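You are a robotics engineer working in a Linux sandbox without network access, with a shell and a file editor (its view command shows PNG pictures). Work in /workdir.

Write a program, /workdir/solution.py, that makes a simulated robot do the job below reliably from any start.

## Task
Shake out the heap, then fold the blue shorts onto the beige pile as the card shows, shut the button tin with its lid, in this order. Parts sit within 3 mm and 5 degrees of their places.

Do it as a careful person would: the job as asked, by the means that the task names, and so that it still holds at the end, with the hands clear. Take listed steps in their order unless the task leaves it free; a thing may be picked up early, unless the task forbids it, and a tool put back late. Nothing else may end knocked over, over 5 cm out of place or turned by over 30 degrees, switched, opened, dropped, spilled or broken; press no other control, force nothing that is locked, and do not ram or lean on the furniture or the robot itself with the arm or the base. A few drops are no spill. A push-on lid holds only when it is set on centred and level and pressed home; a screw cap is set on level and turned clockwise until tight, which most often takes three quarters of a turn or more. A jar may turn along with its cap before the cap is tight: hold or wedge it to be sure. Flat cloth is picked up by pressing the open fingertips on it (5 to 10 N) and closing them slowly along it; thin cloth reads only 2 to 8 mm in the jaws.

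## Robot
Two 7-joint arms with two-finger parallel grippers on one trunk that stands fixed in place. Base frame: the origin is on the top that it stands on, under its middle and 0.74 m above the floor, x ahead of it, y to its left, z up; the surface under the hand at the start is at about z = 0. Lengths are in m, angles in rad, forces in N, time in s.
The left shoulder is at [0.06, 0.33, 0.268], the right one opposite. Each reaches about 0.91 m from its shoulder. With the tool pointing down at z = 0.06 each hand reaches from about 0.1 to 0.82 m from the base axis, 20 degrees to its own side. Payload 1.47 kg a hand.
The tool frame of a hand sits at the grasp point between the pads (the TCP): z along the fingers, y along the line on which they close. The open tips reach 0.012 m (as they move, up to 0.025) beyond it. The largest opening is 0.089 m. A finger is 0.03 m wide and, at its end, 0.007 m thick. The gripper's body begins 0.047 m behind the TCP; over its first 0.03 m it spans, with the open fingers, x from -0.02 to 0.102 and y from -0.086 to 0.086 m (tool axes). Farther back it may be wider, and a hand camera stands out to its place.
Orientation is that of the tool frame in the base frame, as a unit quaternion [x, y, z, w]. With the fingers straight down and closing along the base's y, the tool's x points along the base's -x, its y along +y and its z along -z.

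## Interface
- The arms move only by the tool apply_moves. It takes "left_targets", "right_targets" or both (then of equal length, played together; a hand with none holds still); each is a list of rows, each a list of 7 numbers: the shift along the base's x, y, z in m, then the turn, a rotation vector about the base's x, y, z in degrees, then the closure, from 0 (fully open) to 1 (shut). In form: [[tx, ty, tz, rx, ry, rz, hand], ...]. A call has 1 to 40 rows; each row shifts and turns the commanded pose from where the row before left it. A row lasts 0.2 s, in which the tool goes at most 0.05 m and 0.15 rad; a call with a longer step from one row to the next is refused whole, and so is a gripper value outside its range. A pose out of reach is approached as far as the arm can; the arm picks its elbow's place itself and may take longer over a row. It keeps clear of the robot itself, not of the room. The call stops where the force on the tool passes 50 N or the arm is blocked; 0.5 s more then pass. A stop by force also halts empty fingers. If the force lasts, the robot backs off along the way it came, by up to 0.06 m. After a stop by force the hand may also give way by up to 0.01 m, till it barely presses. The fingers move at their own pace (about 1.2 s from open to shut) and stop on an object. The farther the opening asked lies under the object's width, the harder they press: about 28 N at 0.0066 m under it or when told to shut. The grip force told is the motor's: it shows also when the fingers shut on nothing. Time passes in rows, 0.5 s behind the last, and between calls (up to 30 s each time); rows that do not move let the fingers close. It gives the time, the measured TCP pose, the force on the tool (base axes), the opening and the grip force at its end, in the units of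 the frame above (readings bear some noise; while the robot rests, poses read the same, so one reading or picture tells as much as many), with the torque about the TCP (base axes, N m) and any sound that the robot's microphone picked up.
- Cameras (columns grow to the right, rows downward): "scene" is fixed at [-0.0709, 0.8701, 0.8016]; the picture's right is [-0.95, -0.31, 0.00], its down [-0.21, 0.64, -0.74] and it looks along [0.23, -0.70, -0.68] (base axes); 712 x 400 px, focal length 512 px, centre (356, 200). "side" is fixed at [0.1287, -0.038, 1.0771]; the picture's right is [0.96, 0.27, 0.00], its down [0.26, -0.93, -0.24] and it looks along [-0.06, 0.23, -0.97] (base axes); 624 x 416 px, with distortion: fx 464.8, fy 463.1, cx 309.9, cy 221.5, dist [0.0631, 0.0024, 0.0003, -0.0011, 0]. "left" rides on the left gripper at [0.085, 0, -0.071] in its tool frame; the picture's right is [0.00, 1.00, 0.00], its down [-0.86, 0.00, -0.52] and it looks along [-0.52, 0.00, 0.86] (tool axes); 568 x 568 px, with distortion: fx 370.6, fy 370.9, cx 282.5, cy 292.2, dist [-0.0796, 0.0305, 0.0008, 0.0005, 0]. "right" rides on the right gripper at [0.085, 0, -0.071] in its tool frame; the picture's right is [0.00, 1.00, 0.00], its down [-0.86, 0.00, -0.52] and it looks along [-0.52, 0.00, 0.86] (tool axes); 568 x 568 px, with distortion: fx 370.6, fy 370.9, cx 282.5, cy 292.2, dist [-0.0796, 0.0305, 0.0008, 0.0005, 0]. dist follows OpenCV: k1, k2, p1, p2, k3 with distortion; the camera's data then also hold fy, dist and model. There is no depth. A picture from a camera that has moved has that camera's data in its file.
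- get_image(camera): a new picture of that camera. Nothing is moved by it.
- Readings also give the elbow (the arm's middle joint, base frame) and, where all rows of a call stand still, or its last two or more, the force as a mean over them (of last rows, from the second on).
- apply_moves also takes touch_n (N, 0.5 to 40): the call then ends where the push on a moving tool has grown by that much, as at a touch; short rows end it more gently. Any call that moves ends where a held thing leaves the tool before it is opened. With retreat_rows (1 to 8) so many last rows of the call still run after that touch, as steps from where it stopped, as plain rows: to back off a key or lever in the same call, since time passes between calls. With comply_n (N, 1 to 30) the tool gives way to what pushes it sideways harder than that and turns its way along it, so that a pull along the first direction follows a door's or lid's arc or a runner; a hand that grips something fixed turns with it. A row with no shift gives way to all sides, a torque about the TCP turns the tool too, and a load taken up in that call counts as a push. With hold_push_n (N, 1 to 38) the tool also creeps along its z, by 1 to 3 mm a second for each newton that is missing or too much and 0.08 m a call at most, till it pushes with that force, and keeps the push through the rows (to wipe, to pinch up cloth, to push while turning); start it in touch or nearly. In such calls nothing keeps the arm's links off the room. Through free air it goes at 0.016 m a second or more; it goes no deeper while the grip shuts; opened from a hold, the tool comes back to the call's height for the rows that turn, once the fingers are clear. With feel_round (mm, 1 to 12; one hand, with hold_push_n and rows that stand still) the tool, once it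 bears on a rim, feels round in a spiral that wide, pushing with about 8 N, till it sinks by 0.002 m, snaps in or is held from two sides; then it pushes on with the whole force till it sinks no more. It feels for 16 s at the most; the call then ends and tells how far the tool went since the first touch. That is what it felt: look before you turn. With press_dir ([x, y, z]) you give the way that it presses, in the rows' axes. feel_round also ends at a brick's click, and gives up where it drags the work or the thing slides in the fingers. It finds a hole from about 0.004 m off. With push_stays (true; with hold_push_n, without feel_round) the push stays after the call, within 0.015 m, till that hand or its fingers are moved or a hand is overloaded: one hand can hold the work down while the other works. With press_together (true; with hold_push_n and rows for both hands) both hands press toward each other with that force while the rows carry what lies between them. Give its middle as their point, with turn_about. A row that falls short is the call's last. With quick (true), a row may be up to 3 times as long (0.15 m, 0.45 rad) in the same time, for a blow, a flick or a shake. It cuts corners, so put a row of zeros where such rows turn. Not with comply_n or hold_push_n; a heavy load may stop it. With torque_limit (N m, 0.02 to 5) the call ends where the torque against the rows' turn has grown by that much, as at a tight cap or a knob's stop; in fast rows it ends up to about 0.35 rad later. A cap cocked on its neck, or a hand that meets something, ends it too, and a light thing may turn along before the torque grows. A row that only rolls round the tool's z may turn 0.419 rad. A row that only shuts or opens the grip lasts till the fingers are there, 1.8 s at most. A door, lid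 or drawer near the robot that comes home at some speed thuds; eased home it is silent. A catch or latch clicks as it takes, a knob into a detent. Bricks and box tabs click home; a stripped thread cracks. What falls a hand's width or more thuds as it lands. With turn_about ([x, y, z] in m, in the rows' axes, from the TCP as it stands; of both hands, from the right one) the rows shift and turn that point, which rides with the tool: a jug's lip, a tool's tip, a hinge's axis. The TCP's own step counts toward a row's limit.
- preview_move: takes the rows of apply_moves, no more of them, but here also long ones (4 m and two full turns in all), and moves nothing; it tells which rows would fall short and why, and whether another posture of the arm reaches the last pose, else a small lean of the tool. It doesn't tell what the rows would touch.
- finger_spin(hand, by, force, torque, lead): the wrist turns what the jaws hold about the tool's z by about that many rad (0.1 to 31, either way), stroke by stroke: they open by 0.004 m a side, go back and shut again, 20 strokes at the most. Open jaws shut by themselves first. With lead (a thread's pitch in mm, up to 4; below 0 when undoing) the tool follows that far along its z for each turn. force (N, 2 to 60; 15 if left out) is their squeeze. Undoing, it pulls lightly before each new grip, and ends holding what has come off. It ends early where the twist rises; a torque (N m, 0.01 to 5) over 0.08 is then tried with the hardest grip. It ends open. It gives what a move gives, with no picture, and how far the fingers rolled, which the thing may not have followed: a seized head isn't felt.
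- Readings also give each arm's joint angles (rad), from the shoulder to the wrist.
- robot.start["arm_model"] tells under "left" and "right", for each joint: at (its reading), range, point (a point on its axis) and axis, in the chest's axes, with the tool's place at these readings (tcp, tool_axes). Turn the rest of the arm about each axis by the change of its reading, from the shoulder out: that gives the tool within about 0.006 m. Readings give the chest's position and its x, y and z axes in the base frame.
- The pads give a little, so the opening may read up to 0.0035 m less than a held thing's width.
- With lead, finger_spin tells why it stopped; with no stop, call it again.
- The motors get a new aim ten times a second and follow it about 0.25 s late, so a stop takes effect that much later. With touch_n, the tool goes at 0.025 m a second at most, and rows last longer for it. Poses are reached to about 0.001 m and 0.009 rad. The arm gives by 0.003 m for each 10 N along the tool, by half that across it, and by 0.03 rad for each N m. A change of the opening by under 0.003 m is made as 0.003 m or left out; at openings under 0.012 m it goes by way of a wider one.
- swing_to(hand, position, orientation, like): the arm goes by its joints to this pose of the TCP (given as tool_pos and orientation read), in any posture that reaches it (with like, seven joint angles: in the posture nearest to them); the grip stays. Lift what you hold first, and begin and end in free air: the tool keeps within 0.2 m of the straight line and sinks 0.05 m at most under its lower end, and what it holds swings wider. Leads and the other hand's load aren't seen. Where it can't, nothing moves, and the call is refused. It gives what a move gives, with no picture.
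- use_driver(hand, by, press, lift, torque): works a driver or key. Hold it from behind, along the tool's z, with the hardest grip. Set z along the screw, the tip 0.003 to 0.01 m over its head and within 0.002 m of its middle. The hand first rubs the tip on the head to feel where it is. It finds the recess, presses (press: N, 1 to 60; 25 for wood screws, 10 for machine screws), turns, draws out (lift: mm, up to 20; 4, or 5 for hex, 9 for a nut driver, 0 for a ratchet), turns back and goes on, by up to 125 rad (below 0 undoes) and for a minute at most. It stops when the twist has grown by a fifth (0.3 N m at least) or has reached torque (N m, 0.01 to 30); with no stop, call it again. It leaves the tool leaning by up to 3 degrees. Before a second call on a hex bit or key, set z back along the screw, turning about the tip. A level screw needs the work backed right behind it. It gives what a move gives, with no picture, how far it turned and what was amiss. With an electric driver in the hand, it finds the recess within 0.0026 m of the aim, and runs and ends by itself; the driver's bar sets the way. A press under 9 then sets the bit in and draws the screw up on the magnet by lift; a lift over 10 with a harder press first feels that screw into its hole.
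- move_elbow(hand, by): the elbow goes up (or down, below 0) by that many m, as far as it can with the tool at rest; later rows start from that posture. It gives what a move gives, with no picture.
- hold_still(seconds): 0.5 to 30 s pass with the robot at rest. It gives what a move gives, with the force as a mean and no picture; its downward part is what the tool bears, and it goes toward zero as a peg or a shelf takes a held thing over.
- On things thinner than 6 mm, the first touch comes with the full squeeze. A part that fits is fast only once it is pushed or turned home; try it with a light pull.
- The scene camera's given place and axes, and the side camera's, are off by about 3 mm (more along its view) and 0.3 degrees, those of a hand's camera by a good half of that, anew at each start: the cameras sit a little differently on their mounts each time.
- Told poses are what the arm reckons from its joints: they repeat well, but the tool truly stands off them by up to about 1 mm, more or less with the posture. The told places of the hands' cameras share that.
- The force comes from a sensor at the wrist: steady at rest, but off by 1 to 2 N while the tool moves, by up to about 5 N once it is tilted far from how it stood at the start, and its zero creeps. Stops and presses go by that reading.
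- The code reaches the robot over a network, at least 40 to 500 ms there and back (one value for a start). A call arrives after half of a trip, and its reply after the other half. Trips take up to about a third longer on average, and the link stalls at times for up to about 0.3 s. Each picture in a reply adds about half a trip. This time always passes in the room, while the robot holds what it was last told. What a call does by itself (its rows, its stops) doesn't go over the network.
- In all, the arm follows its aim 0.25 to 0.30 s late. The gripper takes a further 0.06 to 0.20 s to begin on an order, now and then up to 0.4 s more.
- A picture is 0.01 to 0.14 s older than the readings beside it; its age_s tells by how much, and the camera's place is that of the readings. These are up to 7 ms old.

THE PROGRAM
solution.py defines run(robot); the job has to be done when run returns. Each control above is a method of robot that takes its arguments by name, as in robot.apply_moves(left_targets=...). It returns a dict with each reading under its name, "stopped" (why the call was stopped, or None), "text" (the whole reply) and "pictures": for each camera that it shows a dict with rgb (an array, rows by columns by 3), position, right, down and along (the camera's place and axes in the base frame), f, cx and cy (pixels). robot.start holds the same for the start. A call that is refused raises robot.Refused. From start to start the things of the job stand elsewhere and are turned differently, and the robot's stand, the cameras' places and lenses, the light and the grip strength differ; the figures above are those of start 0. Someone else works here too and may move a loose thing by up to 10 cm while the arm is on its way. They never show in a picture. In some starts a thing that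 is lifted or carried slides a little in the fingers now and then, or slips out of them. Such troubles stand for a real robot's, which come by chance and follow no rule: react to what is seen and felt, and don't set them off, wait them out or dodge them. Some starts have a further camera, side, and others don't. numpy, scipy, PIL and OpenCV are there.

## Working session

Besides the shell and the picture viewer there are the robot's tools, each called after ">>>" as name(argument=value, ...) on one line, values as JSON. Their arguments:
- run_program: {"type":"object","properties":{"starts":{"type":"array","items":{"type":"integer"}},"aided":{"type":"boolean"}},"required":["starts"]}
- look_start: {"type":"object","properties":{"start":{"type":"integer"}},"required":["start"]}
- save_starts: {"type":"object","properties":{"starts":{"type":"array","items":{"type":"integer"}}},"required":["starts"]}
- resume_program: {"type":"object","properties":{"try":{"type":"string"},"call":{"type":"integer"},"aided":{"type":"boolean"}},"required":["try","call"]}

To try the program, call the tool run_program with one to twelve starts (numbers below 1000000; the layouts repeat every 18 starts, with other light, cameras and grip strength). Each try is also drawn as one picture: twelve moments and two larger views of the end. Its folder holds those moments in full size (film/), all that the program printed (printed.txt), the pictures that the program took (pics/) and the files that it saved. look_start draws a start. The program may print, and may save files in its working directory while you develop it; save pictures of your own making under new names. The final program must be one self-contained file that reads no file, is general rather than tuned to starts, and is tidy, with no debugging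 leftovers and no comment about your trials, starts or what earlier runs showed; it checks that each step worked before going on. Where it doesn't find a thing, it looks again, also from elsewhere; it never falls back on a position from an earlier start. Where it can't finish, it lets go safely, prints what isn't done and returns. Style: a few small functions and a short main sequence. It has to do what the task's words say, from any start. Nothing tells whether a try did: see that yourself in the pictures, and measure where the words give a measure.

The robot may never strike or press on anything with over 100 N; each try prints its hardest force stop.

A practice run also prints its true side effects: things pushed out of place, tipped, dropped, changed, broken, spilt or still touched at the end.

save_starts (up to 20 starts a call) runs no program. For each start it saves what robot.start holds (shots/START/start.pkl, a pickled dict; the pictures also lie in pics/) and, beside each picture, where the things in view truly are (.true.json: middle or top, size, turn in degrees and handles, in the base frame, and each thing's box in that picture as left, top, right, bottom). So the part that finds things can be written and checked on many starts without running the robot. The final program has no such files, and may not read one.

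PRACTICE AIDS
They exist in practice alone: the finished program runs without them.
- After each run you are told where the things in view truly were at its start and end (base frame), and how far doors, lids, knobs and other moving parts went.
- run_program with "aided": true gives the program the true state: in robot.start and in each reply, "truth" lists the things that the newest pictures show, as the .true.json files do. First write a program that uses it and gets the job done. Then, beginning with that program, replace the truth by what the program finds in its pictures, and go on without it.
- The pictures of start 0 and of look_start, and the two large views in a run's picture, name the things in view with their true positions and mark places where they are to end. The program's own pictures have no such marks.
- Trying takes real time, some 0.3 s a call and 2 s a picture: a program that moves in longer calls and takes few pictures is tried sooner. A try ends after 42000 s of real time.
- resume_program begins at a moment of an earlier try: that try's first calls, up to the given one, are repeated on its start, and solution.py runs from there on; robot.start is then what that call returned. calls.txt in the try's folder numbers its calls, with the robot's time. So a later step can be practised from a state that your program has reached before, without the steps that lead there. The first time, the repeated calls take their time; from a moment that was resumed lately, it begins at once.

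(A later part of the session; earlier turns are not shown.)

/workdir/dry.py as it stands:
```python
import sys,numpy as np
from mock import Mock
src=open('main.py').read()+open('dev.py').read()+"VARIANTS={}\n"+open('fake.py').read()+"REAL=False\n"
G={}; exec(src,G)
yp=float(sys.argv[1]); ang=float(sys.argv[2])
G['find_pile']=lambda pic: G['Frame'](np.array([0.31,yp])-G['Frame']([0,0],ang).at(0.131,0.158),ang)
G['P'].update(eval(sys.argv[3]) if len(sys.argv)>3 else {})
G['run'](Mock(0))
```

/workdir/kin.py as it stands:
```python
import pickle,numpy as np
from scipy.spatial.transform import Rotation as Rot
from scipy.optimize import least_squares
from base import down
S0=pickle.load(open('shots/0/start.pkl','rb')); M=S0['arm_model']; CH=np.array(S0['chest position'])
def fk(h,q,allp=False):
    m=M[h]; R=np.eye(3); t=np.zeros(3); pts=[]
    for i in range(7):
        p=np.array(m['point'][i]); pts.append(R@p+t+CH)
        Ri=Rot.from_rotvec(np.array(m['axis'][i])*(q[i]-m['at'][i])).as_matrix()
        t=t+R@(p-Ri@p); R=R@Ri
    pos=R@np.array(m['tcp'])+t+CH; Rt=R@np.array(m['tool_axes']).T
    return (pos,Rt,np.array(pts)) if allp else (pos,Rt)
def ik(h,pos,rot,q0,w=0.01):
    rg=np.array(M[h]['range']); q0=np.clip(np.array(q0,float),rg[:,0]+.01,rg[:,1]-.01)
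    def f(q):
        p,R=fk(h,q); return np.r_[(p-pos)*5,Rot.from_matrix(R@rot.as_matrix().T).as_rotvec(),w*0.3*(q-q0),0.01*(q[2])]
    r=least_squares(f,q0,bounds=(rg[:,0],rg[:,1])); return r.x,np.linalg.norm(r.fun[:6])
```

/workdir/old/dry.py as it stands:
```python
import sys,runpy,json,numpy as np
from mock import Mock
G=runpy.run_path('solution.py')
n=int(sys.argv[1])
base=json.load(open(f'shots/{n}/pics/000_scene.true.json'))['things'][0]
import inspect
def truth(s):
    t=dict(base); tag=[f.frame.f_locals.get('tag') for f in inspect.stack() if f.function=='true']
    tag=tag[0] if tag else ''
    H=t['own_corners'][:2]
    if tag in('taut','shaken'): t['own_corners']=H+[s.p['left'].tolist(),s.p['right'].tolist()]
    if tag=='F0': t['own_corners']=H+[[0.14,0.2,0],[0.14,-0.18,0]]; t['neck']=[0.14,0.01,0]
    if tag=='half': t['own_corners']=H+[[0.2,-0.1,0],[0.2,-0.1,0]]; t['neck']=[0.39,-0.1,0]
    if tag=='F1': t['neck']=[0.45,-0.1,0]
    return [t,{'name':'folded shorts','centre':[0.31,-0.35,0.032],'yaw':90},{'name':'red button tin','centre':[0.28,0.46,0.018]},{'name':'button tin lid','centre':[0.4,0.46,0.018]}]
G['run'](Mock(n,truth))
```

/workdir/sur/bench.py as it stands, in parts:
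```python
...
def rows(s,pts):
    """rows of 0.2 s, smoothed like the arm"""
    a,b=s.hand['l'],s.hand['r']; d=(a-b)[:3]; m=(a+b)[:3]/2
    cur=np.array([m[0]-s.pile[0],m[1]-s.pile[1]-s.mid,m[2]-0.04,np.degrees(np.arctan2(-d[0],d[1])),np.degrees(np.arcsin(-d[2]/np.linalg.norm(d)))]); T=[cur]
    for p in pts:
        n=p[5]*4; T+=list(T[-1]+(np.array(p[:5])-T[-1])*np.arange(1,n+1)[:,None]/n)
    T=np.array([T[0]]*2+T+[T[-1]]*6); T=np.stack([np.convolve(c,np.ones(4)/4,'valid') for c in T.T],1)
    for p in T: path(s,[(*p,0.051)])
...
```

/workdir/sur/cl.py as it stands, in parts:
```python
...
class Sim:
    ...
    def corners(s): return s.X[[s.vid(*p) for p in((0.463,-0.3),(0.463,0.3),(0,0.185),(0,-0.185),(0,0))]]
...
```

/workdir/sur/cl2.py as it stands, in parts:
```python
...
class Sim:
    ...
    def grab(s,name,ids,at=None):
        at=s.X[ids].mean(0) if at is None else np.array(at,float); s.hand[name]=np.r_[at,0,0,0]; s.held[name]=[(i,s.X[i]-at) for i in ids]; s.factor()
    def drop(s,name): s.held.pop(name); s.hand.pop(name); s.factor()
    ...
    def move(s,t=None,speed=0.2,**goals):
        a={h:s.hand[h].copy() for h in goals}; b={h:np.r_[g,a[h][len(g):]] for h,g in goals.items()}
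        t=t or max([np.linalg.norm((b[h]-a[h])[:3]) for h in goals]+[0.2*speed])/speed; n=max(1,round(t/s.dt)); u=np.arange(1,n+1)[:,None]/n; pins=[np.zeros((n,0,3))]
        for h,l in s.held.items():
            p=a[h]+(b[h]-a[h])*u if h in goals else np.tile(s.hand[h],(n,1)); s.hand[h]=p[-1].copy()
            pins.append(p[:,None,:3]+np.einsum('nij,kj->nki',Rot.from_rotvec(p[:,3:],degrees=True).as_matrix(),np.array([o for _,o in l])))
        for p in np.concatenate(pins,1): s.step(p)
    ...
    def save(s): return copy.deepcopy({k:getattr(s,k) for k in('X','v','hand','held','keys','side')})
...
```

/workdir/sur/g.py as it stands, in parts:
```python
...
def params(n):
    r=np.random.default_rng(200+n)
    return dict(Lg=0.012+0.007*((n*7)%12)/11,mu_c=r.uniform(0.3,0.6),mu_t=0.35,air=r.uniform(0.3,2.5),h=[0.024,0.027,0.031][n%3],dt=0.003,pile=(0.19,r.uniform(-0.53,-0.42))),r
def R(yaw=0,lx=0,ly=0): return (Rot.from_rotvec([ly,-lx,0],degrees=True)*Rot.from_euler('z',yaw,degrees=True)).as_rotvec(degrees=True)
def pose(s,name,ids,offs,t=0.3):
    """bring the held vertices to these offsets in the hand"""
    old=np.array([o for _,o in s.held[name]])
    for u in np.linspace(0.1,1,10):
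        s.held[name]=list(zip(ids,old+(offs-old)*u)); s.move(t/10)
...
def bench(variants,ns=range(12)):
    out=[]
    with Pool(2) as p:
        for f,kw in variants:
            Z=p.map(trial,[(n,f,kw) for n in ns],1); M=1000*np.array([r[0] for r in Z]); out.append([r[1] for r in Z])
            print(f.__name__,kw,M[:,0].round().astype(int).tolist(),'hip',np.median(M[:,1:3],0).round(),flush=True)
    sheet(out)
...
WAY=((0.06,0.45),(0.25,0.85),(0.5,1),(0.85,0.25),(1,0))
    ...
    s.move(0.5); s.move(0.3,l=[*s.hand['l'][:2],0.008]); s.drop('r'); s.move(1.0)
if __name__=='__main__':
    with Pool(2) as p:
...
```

View /workdir/v/a.png

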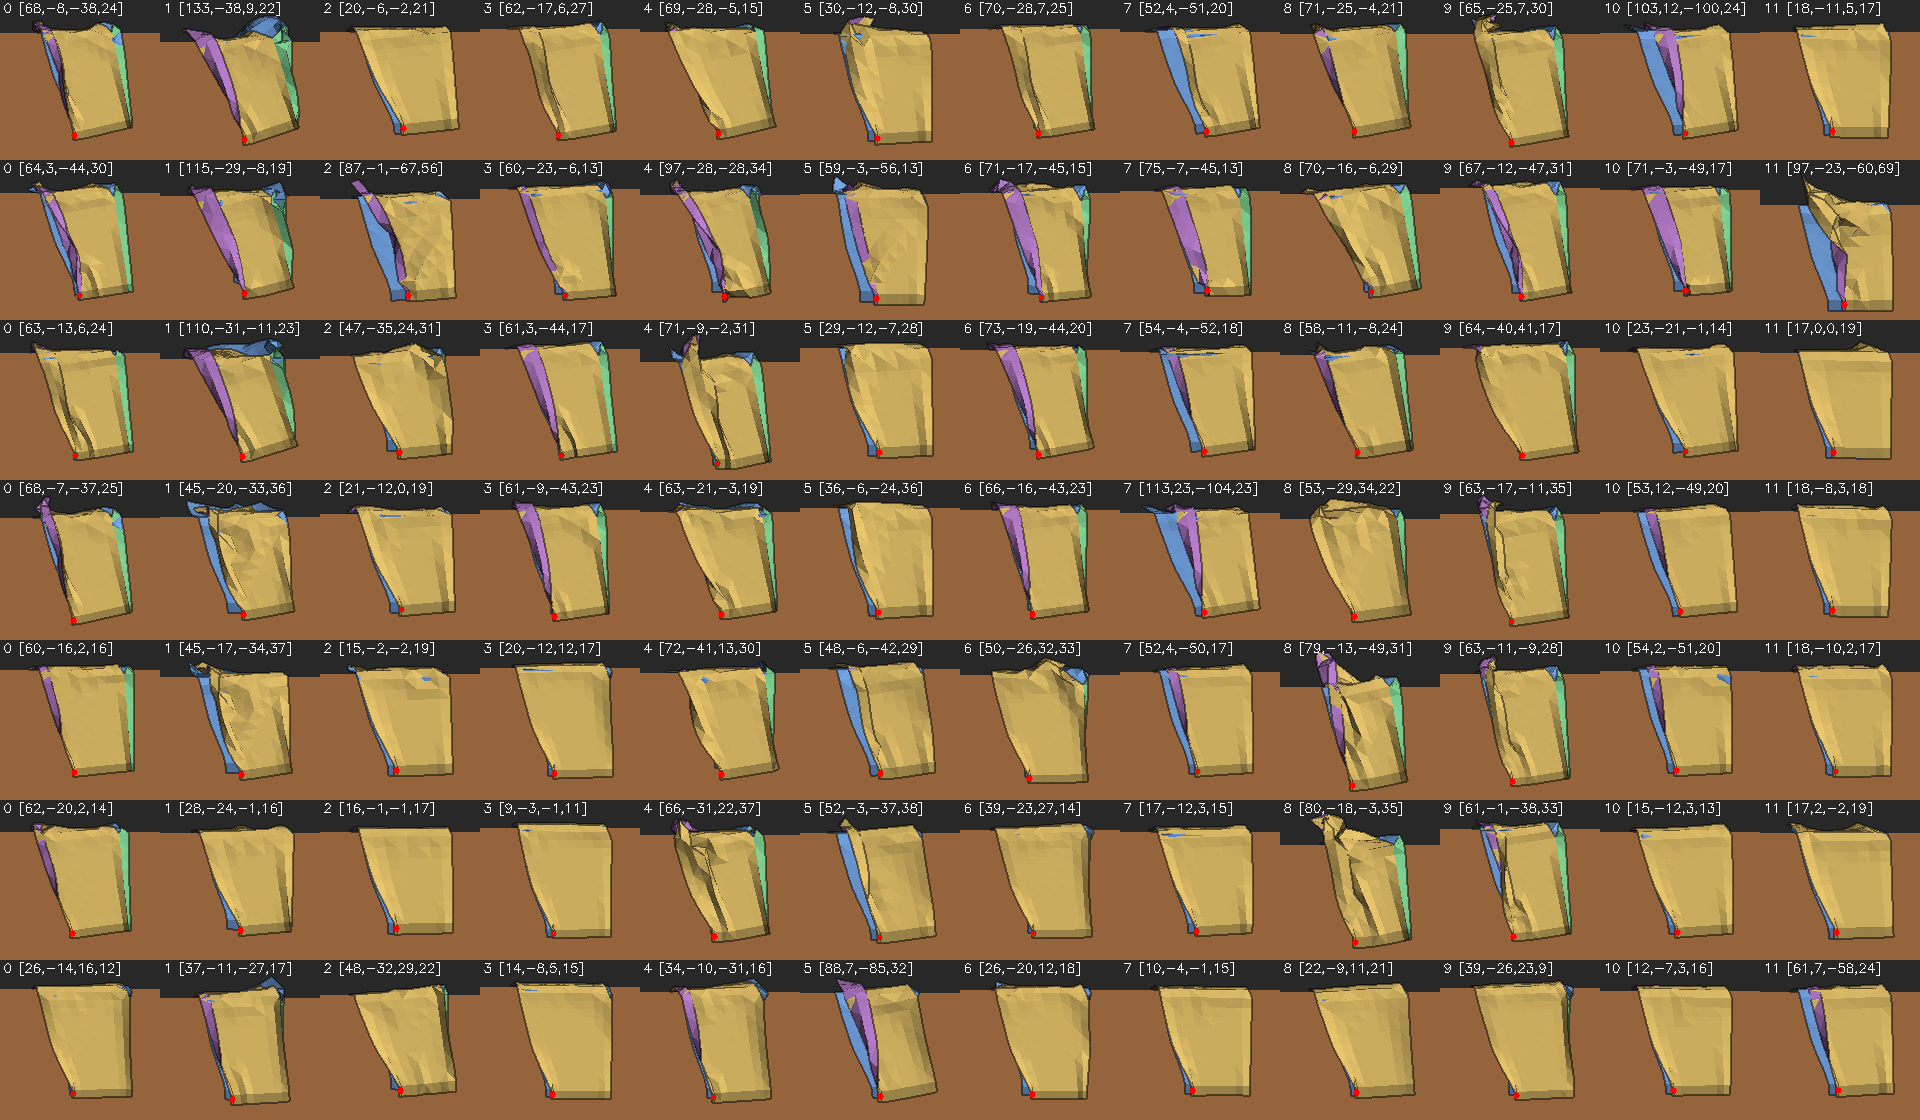

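```bash
cd /workdir/sur; cat > g1.py <<'E'
from g import *
Y=dict(yaw=(-45,45))
bench([(tri,dict(depth=0.01,**Y)),(tri,dict(depth=0.01,roll=-70,short=0.01,**Y)),(tri,dict(roll=-70,short=0.01,**Y)),(tri,dict(cols=1,short=0.01,**Y)),(tri,dict(roll=-70,short=0.01,lx=45,**Y)),(tri,dict(roll=-70,short=0.01,yaw=(0,0),ly=(50,-20))),(tri,dict(roll=-70,short=0.01,yaw=(-45,90)))])
E
export OMP_NUM_THREADS=1 OPENBLAS_NUM_THREADS=1; time python3 g1.py
```

```text
tri {'depth': 0.01, 'yaw': (-45, 45)} [62, 41, 35, 23, 39, 35, 27, 12, 56, 40, 13, 16] hip [-9.  0.]
tri {'depth': 0.01, 'roll': -70, 'short': 0.01, 'yaw': (-45, 45)} [13, 39, 11, 49, 43, 20, 27, 10, 50, 44, 11, 11] hip [-7. -2.]
tri {'roll': -70, 'short': 0.01, 'yaw': (-45, 45)} [69, 81, 10, 9, 65, 31, 28, 22, 37, 61, 16, 12] hip [-17.   3.]
tri {'cols': 1, 'short': 0.01, 'yaw': (-45, 45)} [67, 57, 34, 10, 43, 9, 18, 27, 76, 60, 18, 9] hip [-22.   2.]
tri {'roll': -70, 'short': 0.01, 'lx': 45, 'yaw': (-45, 45)} [11, 47, 8, 27, 36, 11, 36, 51, 37, 17, 16, 12] hip [-9.  1.]
tri {'roll': -70, 'short': 0.01, 'yaw': (0, 0), 'ly': (50, -20)} [90, 79, 11, 30, 49, 49, 49, 51, 79, 74, 15, 10] hip [-23.   2.]
tri {'roll': -70, 'short': 0.01, 'yaw': (-45, 90)} [66, 74, 11, 10, 74, 49, 29, 18, 49, 63, 9, 12] hip [-10.   1.]
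real	2m25.323s
user	4m38.657s
sys	0m0.186s
```

View /workdir/v/a.png

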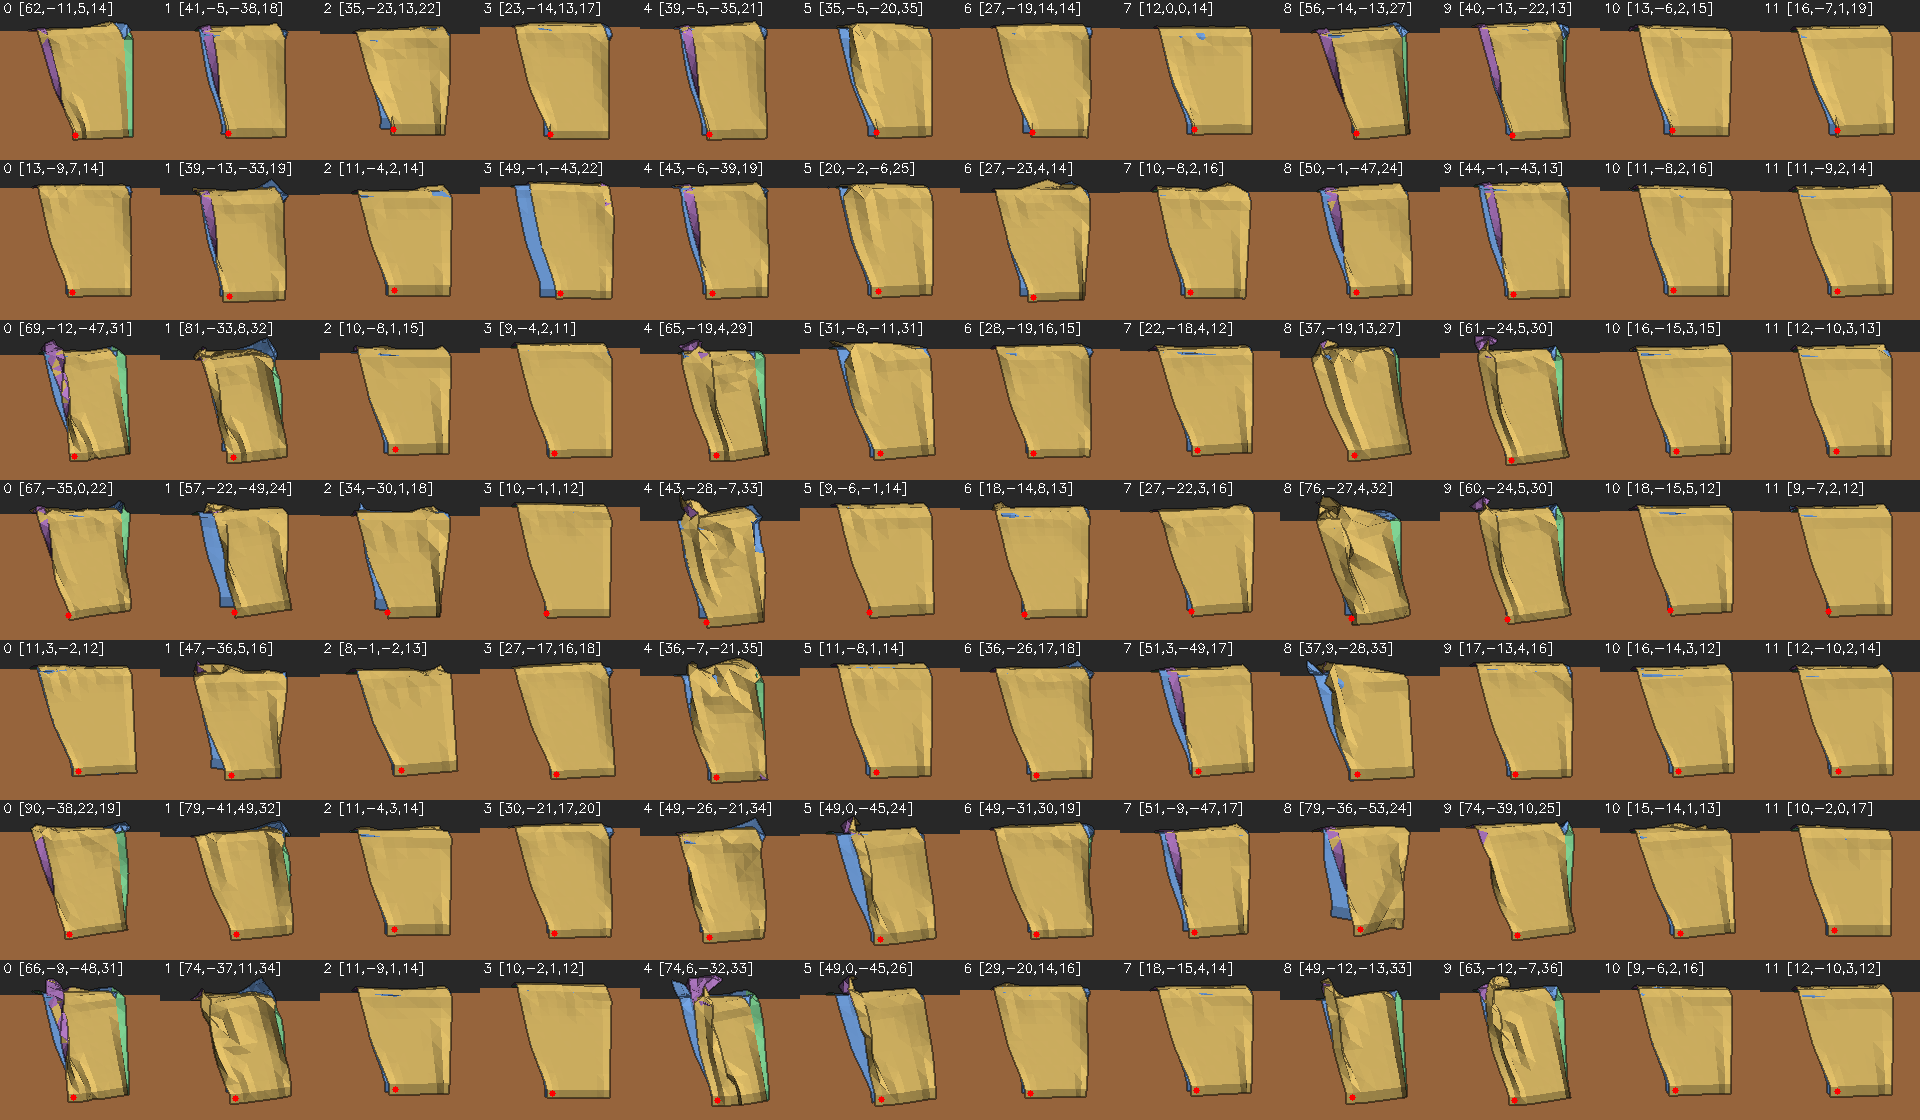

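```bash
cd /workdir/sur; cat > g2.py <<'E'
from g import *
def edge(s,name,down,cols):
    ds=np.unique(s.V[:,0]); rows=np.sort(ds[np.argsort(abs(ds-down))[:2]]); ids=[]; offs=[]
    for d in rows:
        line=np.flatnonzero((s.V[:,0]==d)&(s.V[:,1]<0)); line=line[np.argsort(s.V[line,1])][:cols]; w=s.V[line[-1],1]-s.V[line,1]
        ids+=[int(i) for i in line]; offs+=[[d-rows.mean(),-0.002*(q>0),min(q,2*w[cols//2]-q) if cols>2 else q] for q in w]
    inner=[ids[cols-1],ids[-1]]; s.grab(name,ids,s.X[inner].mean(0)); pose(s,name,ids,np.array(offs)); return s.V[inner].mean(0)*[1,-1]
def flat(s,x=None):
    r=np.random.default_rng(s.k); x,y=x or r.uniform(0.165,0.2),r.uniform(-0.05,0.02); s.drop('r')
    X=np.c_[x+s.V[:,0],y+s.V[:,1],np.full(s.N,0.003)]; X[:,2]+=np.clip((s.pile[1]+0.40-X[:,1])/0.06,0,1)*0.04; s.set(X); s.keys=np.zeros(0,int); return np.array([x,y])
def two(s,down=0.44,cols=(2,2),slack=0.0,top=(0.15,0.22),speed=0.2,roll=-25,way=WAY,short=0.01,x=None,far=(25,25)):
    o=flat(s,x); rest={h:edge(s,h,d,c)-[0,short] for h,d,c in zip('lr',(0.01,down),cols)}; s.move(0.6)
    a={h:s.hand[h][:3].copy() for h in'lr'}; L=np.linalg.norm(rest['l']-rest['r'])-slack
    for u,z in way:
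        g={h:np.r_[a[h][:2]+u*(o+rest[h]-a[h][:2]),0.012+0.04*(1-min(u,1))+z*(k-0.04)] for h,k in zip('lr',top)}
        q={'l':R(0,0,roll*min(1,3*u+0.3)),'r':R(20*u,far[0]*u,far[1]*u)}
        d=g['r']-g['l']; g['r'][0]=g['l'][0]+np.sqrt(L*L-d[1]**2-d[2]**2)
        s.move(speed=speed,**{h:[*g[h],*q[h]] for h in'lr'})
    s.move(0.5); s.move(0.3,l=[*s.hand['l'][:2],0.008]); s.drop('r'); s.move(1.0)
if __name__=='__main__': bench([(two,{}),(two,dict(slack=0.01)),(two,dict(slack=0.005,far=(35,-10),roll=-45)),(two,dict(down=0.38,slack=0.005)),(two,dict(down=0.33,slack=0.005,x=0.15)),(two,dict(down=0.33,slack=0.005,x=0.15,top=(0.12,0.16))),(two,dict(cols=(3,3),slack=0.005))])
E
export OMP_NUM_THREADS=1 OPENBLAS_NUM_THREADS=1; time python3 g2.py
```

```text
two {} [42, 86, 57, 37, 58, 50, 51, 47, 55, 44, 57, 55] hip [-10. -50.]
two {'slack': 0.01} [41, 60, 57, 19, 50, 20, 48, 83, 20, 45, 60, 55] hip [-11. -44.]
two {'slack': 0.005, 'far': (35, -10), 'roll': -45} [35, 40, 56, 30, 47, 17, 21, 42, 18, 27, 18, 22] hip [-18.   2.]
two {'down': 0.38, 'slack': 0.005} [37, 46, 56, 42, 47, 56, 48, 41, 61, 44, 47, 32] hip [ -6. -44.]
two {'down': 0.33, 'slack': 0.005, 'x': 0.15} [50, 55, 62, 49, 55, 55, 53, 51, 50, 48, 30, 55] hip [  2. -49.]
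two {'down': 0.33, 'slack': 0.005, 'x': 0.15, 'top': (0.12, 0.16)} [56, 27, 67, 14, 58, 34, 54, 18, 66, 52, 18, 64] hip [ -7. -52.]
two {'cols': (3, 3), 'slack': 0.005} [60, 41, 101, 71, 48, 111, 118, 38, 109, 68, 49, 91] hip [ -2. -58.]
real	3m4.272s
user	5m50.085s
sys	0m0.281s
```

View /workdir/v/a.png

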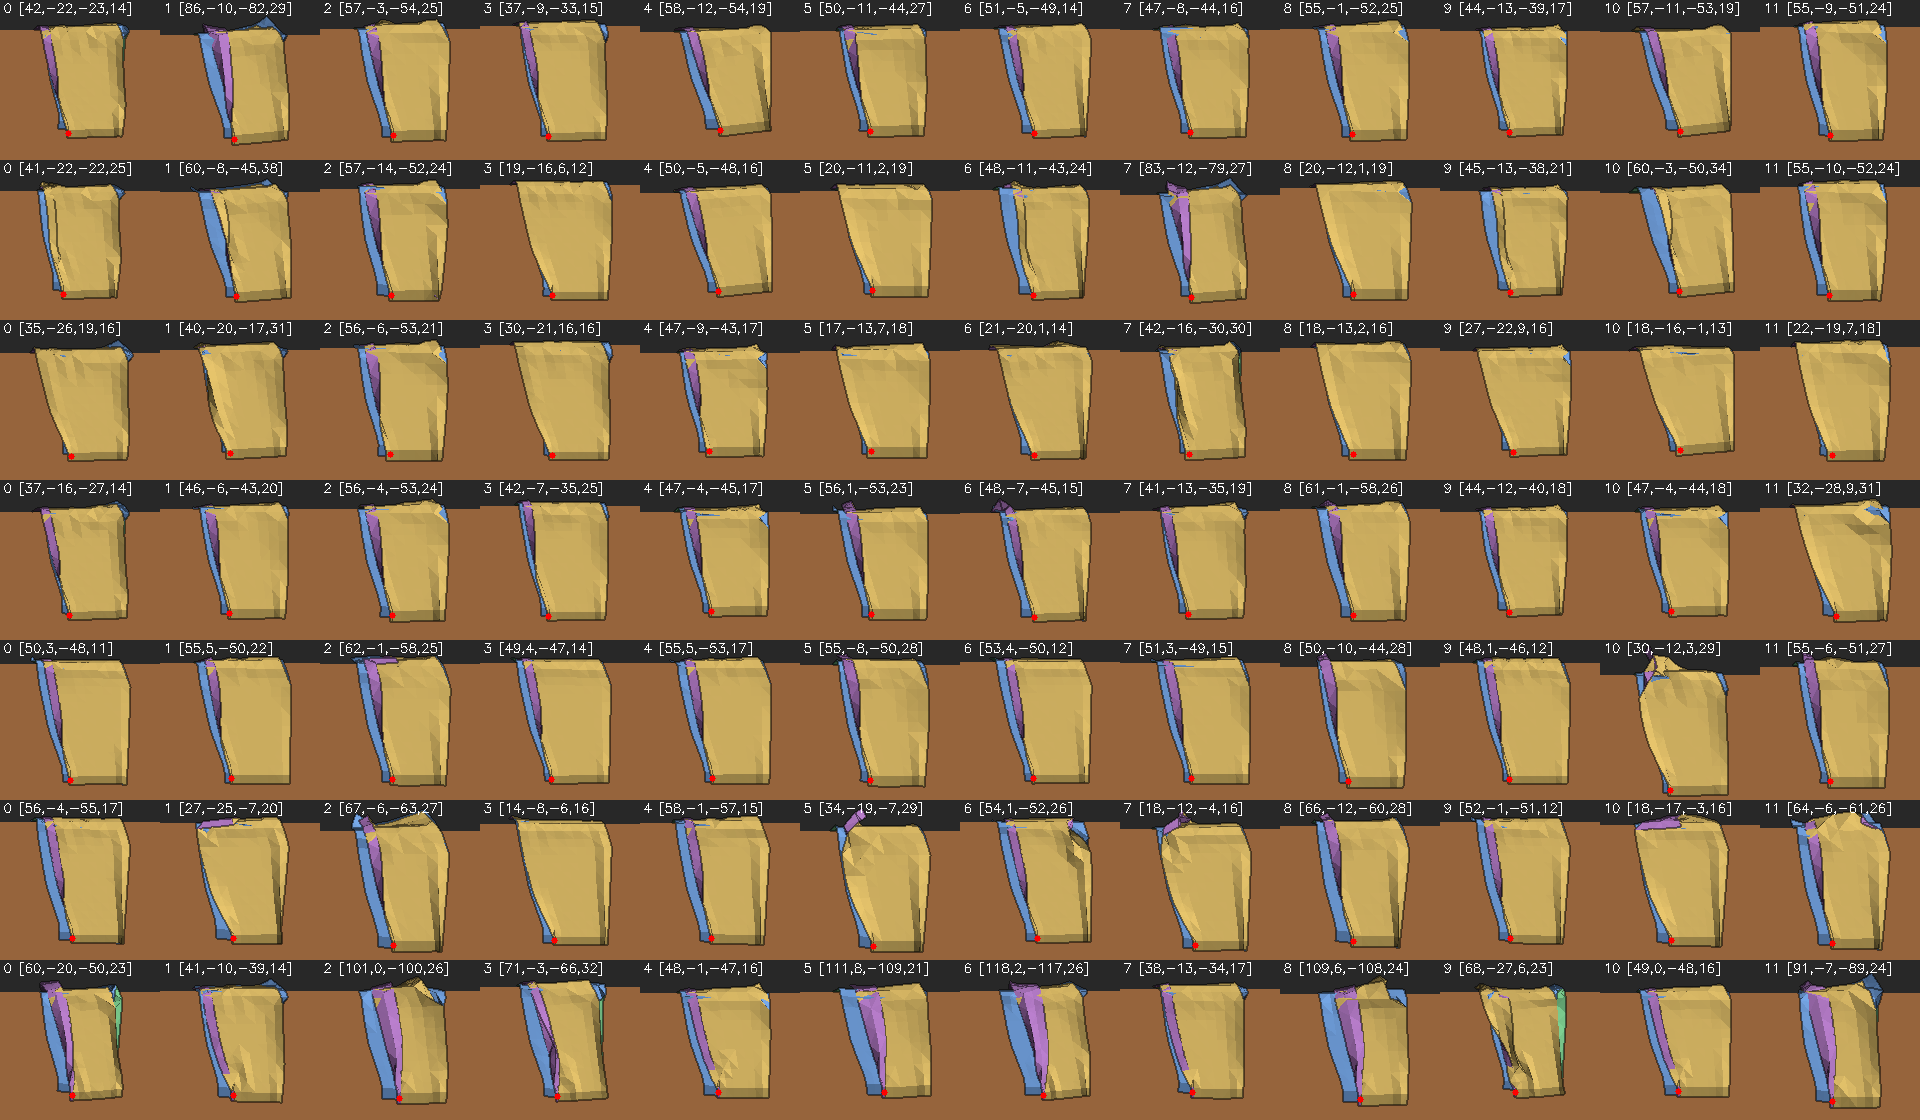

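```bash
cd /workdir/sur; cat > g3.py <<'E'
from g2 import *
def settle(n):
    k,r=params(n); s=Sim(**k); x,y=r.uniform(0.135,0.155),s.pile[1]+r.uniform(0.46,0.5)
    X=np.c_[x+s.V[:,0],y+s.V[:,1],np.full(s.N,0.003)]; X[:,2]+=np.clip((s.pile[1]+0.40-X[:,1])/0.06,0,1)*0.04; X[:,0]+=0.05
    s.set(X); s.grab('a',[s.vid(0,0.12),s.vid(0,-0.12)]); s.move(0.8); s.move(0.8,a=s.hand['a'][:3]-[0.05,0,0]); s.drop('a'); s.move(0.3); return s.save()
def W(s,down=0.31,cols=(2,2),slack=0.005,top=(0.15,0.21),speed=0.2,way=WAY,short=0.01,over=0.0,keep=False):
    c=s.corners(); o=np.array([c[2:,0].mean(),c[2,1]-0.185]); rest={h:edge(s,h,d,c)-[0,short] for h,d,c in zip('lr',(0.01,down),cols)}
    a={h:s.hand[h][:3].copy() for h in'lr'}; L=np.linalg.norm(rest['l']-rest['r'])-slack
    for u,z in way:
        g={h:np.r_[a[h][:2]+u*(o+rest[h]-a[h][:2]),0.012+0.04*(1-min(u,1))+z*(k-0.04)] for h,k in zip('lr',top)}
        q={'l':R(0,0,-25*min(1,3*u+0.3)),'r':R(0,5*u,10*u)}
        d=g['r']-g['l']; g['r'][0]=g['l'][0]+np.sqrt(L*L-d[1]**2-d[2]**2)
        s.move(speed=speed,**{h:[*g[h],*q[h]] for h in'lr'})
    s.move(0.3); s.move(0.5,**{h:[*s.hand[h][:2],0.009,*R(0,0,-80)] for h in'lr'}); s.drop('r'); s.drop('l'); s.move(0.8)
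if __name__=='__main__':
    with Pool(2) as p: pickle.dump(p.map(settle,range(12),1),open('g0.pk','wb'))
    bench([(W,dict(depth=0,down=d,top=t)) for d,t in((0.26,(0.15,0.21)),(0.29,(0.15,0.21)),(0.32,(0.15,0.21)),(0.35,(0.15,0.21)),(0.26,(0.1,0.13)),(0.29,(0.1,0.13)),(0.32,(0.1,0.13)))])
E
export OMP_NUM_THREADS=1 OPENBLAS_NUM_THREADS=1; time python3 g3.py
```

```text
W {'depth': 0, 'down': 0.26, 'top': (0.15, 0.21)} [13, 39, 39, 46, 56, 26, 46, 38, 31, 32, 31, 37] hip [ 7. -8.]
W {'depth': 0, 'down': 0.29, 'top': (0.15, 0.21)} [19, 17, 15, 55, 32, 16, 28, 41, 25, 17, 22, 17] hip [ 7. -5.]
W {'depth': 0, 'down': 0.32, 'top': (0.15, 0.21)} [11, 15, 20, 25, 11, 8, 30, 13, 19, 16, 15, 14] hip [ 5. -2.]
W {'depth': 0, 'down': 0.35, 'top': (0.15, 0.21)} [8, 12, 18, 16, 10, 17, 8, 24, 19, 9, 15, 13] hip [ 3. -1.]
W {'depth': 0, 'down': 0.26, 'top': (0.1, 0.13)} [44, 59, 62, 89, 30, 77, 63, 74, 83, 135, 71, 93] hip [  2. -55.]
W {'depth': 0, 'down': 0.29, 'top': (0.1, 0.13)} [45, 28, 49, 104, 32, 64, 29, 35, 35, 47, 37, 27] hip [  1. -20.]
W {'depth': 0, 'down': 0.32, 'top': (0.1, 0.13)} [53, 32, 20, 59, 8, 22, 62, 24, 25, 23, 34, 79] hip [ -3. -17.]
real	2m26.138s
user	4m38.482s
sys	0m0.220s
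```

View /workdir/v/a.png

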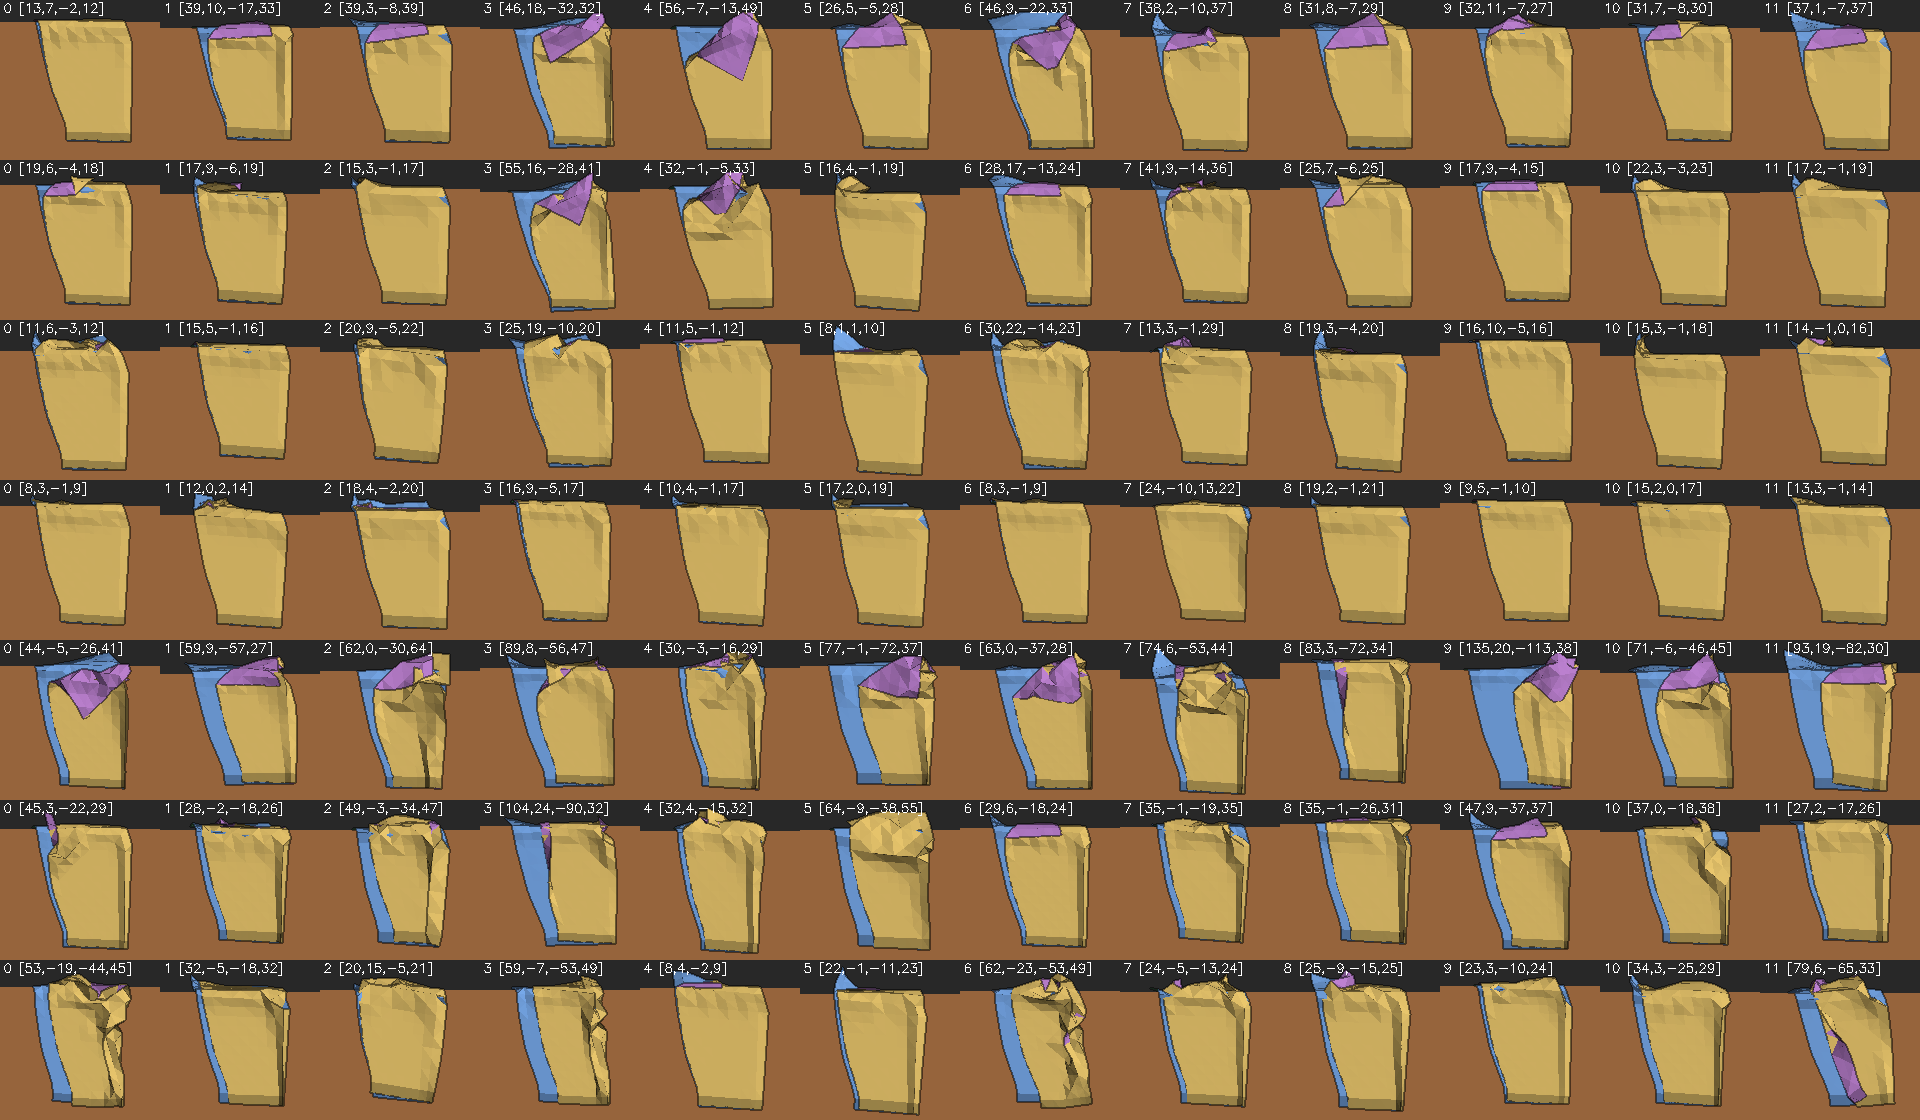

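```bash
cd /workdir; grep -h "leg held" runs/018_*/log.txt runs/019_*/log.txt runs/021*/log.txt | cut -c1-30 | tr '\n' ';'; echo; grep -n -A14 "^#46 open" runs/018_start9/log.txt | sed 's/q\[[^]]*\]//g' | cut -c1-230; cat dl.sh; cat dry2.py | head -60; cat mock.py
```

```text
#67 leg held  TRUE [[0.561,0.2;#69 leg held  TRUE [[0.55,0.04;#53 leg held  TRUE [[0.569,0.1;#53 leg held  TRUE [[0.59,0.15;#105 leg held  TRUE [[0.565,0.;#53 leg held  TRUE [[0.571,0.0;#69 leg held  TRUE [[0.583,0.1;#53 leg held  TRUE [[0.548,0.1;#53 leg held  TRUE [[0.566,0.1;#65 leg held  TRUE [[0.603,0.1;#61 leg held  TRUE [[0.602,0.2;#79 leg held  TRUE [[0.608,0.2;#127 leg held  TRUE [[0.612,0.;#117 leg held  TRUE [[0.613,0.;#65 leg held  TRUE [[0.605,0.2;#65 leg held  TRUE [[0.602,0.1;#7 leg held w3.2 1.8  TRUE [[0;
34:#46 open origin [0.195,-0.072] angle -3.7 fit=0.9248916049298419 waist=0.34470277051396064 good=True TRUE [[0.491,-0.316,-0.136],[0.509,0.17,-0.146],[0.205,0.098,0.003],[0.196,-0.25,0.039]] neck [0.21,-0.094,0.001] open 0.59 to
35-  #49 t74.3 r2044 | l [0.208,-0.253,0.056] w41.9 F[-1.2,-5.3,15.5] OFF [-0.001,-0.008,0.012] 0.03  | r [0.435,-0.303,0.074] w39.0 F[-0.1,0.3,0.4]
36-  #50 t80.0 r2231 | l [0.21,-0.237,0.047] w5.8 F[0.6,-0.1,1.6] OFF [0.001,0.008,0.003] 0.03  | r [0.438,-0.302,0.066] w9.3 F[1.0,1.4,7.3] OFF [0.003,0.0,-0.008] 0.01 
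37-  #51 t84.0 r2355 | l [0.231,0.076,0.044] w2.9 F[5.4,3.0,0.1] | r [0.461,0.159,0.039] w2.9 F[-5.3,-2.9,1.2]
38-#53 leg held  TRUE [[0.566,0.17,-0.169],[0.501,0.183,-0.15],[0.205,0.098,0.003],[0.226,0.066,0.022]] neck [0.21,-0.065,0.022] open 0.32 top 0.036 
39-  #54 t87.6 r2475 | l [0.233,0.124,0.133] w40.0 F[0.2,0.6,0.2] | r [0.466,0.21,0.13] w39.7 F[-0.2,0.2,0.2]
40-  #55 t89.2 r2487 | r [0.447,-0.154,0.246] w39.7 F[-0.3,-0.5,0.1]
41-  #56 t91.3 r2495 | l [0.285,0.223,0.394] w88.3 F[0.8,0.1,0.6] | r [0.284,-0.137,0.392] w89.0 F[-0.4,0.2,0.2]
42-#58 doubled origin [0.211,-0.079] angle 1.1 fit=0.9449730520992747 TRUE [[0.544,0.175,-0.178],[0.494,0.181,-0.151],[0.205,0.099,0.002],[0.233,0.105,0.035]] neck [0.21,-0.065,0.022] open 0.32 top 0.035 
43-  #59 t94.5 r2527 | l [0.453,0.178,0.036] w55.0 F[0.2,0.3,0.7] | r [0.457,-0.046,0.035] w49.6 F[-0.1,0.5,1.4]
44-  #60 t99.6 r2765 | l [0.455,0.175,0.03] w7.7 F[0.8,-0.1,8.6] OFF [0.002,-0.004,-0.008] 0.00  | r [0.459,-0.045,0.032] w9.6 F[1.5,1.5,7.4]
45-  #61 t100.8 r2819 | l [0.45,0.173,0.114] w6.7 F[0.7,-6.2,-3.8]
46-#63 scooped {'right': 'X0','left': 'X2'} at [0.453,0.172] w6.7 TRUE [[0.559,0.211,-0.108],[0.517,0.221,-0.089],[0.234,0.123,0.003],[0.265,0.132,0.031]] neck [0.231,-0.037,0.023] open 0.3 top 0.114 
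47-HELD X2 bottom H 0.077 top H 0.08
48-  #64 t103.5 r2934 | l [0.348,0.171,0.401] w6.7 F[0.3,-0.1,-1.0] | r [0.356,-0.05,0.398] w9.0 F[0.1,1.0,-1.4]
#!/bin/bash
python3 dry.py "$@" | tail -3; grep -E "WRIST|REACH|CLOSE|Trace|Error|^#[0-9]+ (trouble|again)" log.txt | sed -E 's/ [Fq]\[[^]]*\]//g' | cut -c1-230; tail -1 log.txt | cut -c1-30
import sys,numpy as np
from mock import Mock
src=open('main.py').read()+open('dev.py').read()+"VARIANTS={}\n"
for lid,tin in(((.43,.51),(.25,.435)),((.355,.43),(.30,.505)),((.45,.6),(.2,.55))):
    G={}; exec(src,G); G['P'].update(lid=True,cloth=False)
    G['find_disc']=lambda pic,disc,near,reach: np.array(tin if disc.name=='tin' or disc.top>0.03 else lid)
    G['Arms'].width=lambda s,h:0.055
    G['feel_top0']=G['feel_top']; G['feel_top']=lambda a,s:(G['feel_top0'](a,s),0.025)[1]
    G['run'](Mock(0)); print([l[-150:] for l in open('log.txt') if 'REACH' in l or 'CLOSE' in l][:4])
"""kinematic dry run: checks row limits, reach and joint ranges"""
import sys,pickle,json,runpy,numpy as np,cv2
from scipy.spatial.transform import Rotation as Rot
import kin
class Refused(Exception): pass
class Mock:
    Refused=Refused
    def __init__(s,n,truth=None):
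        s.start=pickle.load(open(f'shots/{n}/start.pkl','rb')); s.n=n; s.t=0
        s.q={h:np.array(s.start[h+'_joint angles']) for h in('left','right')}
        s.p={h:np.array(s.start[h+'_tool_pos']) for h in s.q}; s.r={h:Rot.from_quat(s.start[h+'_orientation']) for h in s.q}; s.g={h:0 for h in s.q}
        s.truth=truth; s.poly=np.array([[0.2,-0.05],[0.38,-0.08],[0.36,0.18],[0.22,0.2]])
    def reply(s,warn=''):
        d={'stopped':None,'text':warn,'time':s.t,'pictures':{}}
        for h in s.q:
            d.update({h+'_tool_pos':s.p[h].tolist(),h+'_orientation':s.r[h].as_quat().tolist(),h+'_gripper_width':max(0.089*(1-s.g[h]),0.004),h+'_ft_force':[0,0,0],h+'_joint angles':s.q[h].tolist()})
        return d
    def swing_to(s,hand,position,orientation,like):
        s.p[hand]=np.array(position); s.r[hand]=Rot.from_quat(orientation); s.q[hand],e=kin.ik(hand,s.p[hand],s.r[hand],like); s.t+=3.5
        return s.reply()
    def apply_moves(s,left_targets=None,right_targets=None,quick=False,**kw):
        warn={}; T={h:t for h,t in(('left',left_targets),('right',right_targets)) if t}
        n=len(next(iter(T.values()))); assert n<=40 and all(len(t)==n for t in T.values())
        assert not(quick and 'hold_push_n' in kw)
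        for i in range(n):
            for h,t in T.items():
                r=np.array(t[i]); k=3 if quick else 1
                assert np.linalg.norm(r[:3])<=0.05*k+1e-9 and np.radians(np.linalg.norm(r[3:6]))<=0.15*k+1e-9 and 0<=r[6]<=1,r
                s.p[h]=s.p[h]+r[:3]; s.r[h]=Rot.from_rotvec(r[3:6],degrees=True)*s.r[h]; s.g[h]=r[6]
                if np.abs(r[:6]).max()>1e-9:
                    q0=s.q[h].copy()
                    s.q[h],e=kin.ik(h,s.p[h],s.r[h],q0)
                    if s.q[h][5]<0.35: warn['w'+h]=f'WRIST {h} {s.q[h][5]:.2f} at {np.round(s.p[h],2)}'
                    if e>0.02: warn[h]=f'REACH {h} {e:.2f} at {np.round(s.p[h],2)} q{np.round(s.q[h],1)}'
            d=s.clear()
            if d[0]<0.0: warn['c']=f'CLOSE {d[0]:.3f} {d[1]}'
        s.t+=0.2*n+0.8
        return s.reply(' '.join(warn.values()))
    def balls(s,h):
        p,R,P=kin.fk(h,s.q[h],True); B=[]
        for a,b,r,nm in((P[0]-[0,0,0.25],P[1],0.065,'base'),(P[1],P[3],0.06,'upper'),(P[3],P[4],0.055,'fore'),(P[4],p-0.247*R[:,2],0.055,'wrist'),(p-0.247*R[:,2],p-0.07*R[:,2],0.045,'hand'),(p+R@[0.03,0,-0.08],p+R@[0.09,0,-0.07],0.02,'cam'),(p-0.05*R[:,2],p+0.015*R[:,2],0.02,'finger')):
            B+=[(a+(b-a)*t,r,nm) for t in np.linspace(0,1,5)]
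        return B
    def clear(s):
        a,b=s.balls('left'),s.balls('right')
        D=np.linalg.norm(np.array([x[0] for x in a])[:,None]-np.array([x[0] for x in b])[None],axis=2)-np.array([x[1] for x in a])[:,None]-np.array([x[1] for x in b])[None]
        i,j=np.unravel_index(D.argmin(),D.shape); return D.min(),(a[i][2],b[j][2])
    def get_image(s,camera):
        s.t+=0.35; p=dict(s.start['pictures'][camera])
        if camera in s.q:
            R=s.r[camera]; p.update(position=s.p[camera]+R.apply([0.085,0,-0.071]),right=R.apply([0,1,0]),down=R.apply([-0.857,0,-0.515]),along=R.apply([-0.515,0,0.857]))
            from lib import proj
            im=np.full((568,568,3),(160,90,40),np.uint8)
            o='left' if camera=='right' else 'right'
            P=np.c_[s.poly,np.zeros(len(s.poly))]
            if s.p[o][2]>0.65: P=s.p[o]+np.array([[0,0,0],[0.1,0,-0.3],[0,0,-0.6],[-0.1,0,-0.3]])
            cv2.fillPoly(im,[np.clip(proj(p,P),-2000,2000).astype(np.int32)],(90,105,130)); p['rgb']=im
        out={'pictures':{camera:p},'text':'taken','stopped':None}
        if s.truth: out['truth']=s.truth(s)
        return out
    def hold_still(s,seconds): s.t+=seconds; return s.reply()
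    def move_elbow(s,hand,by): s.t+=1.5; return s.reply()
```

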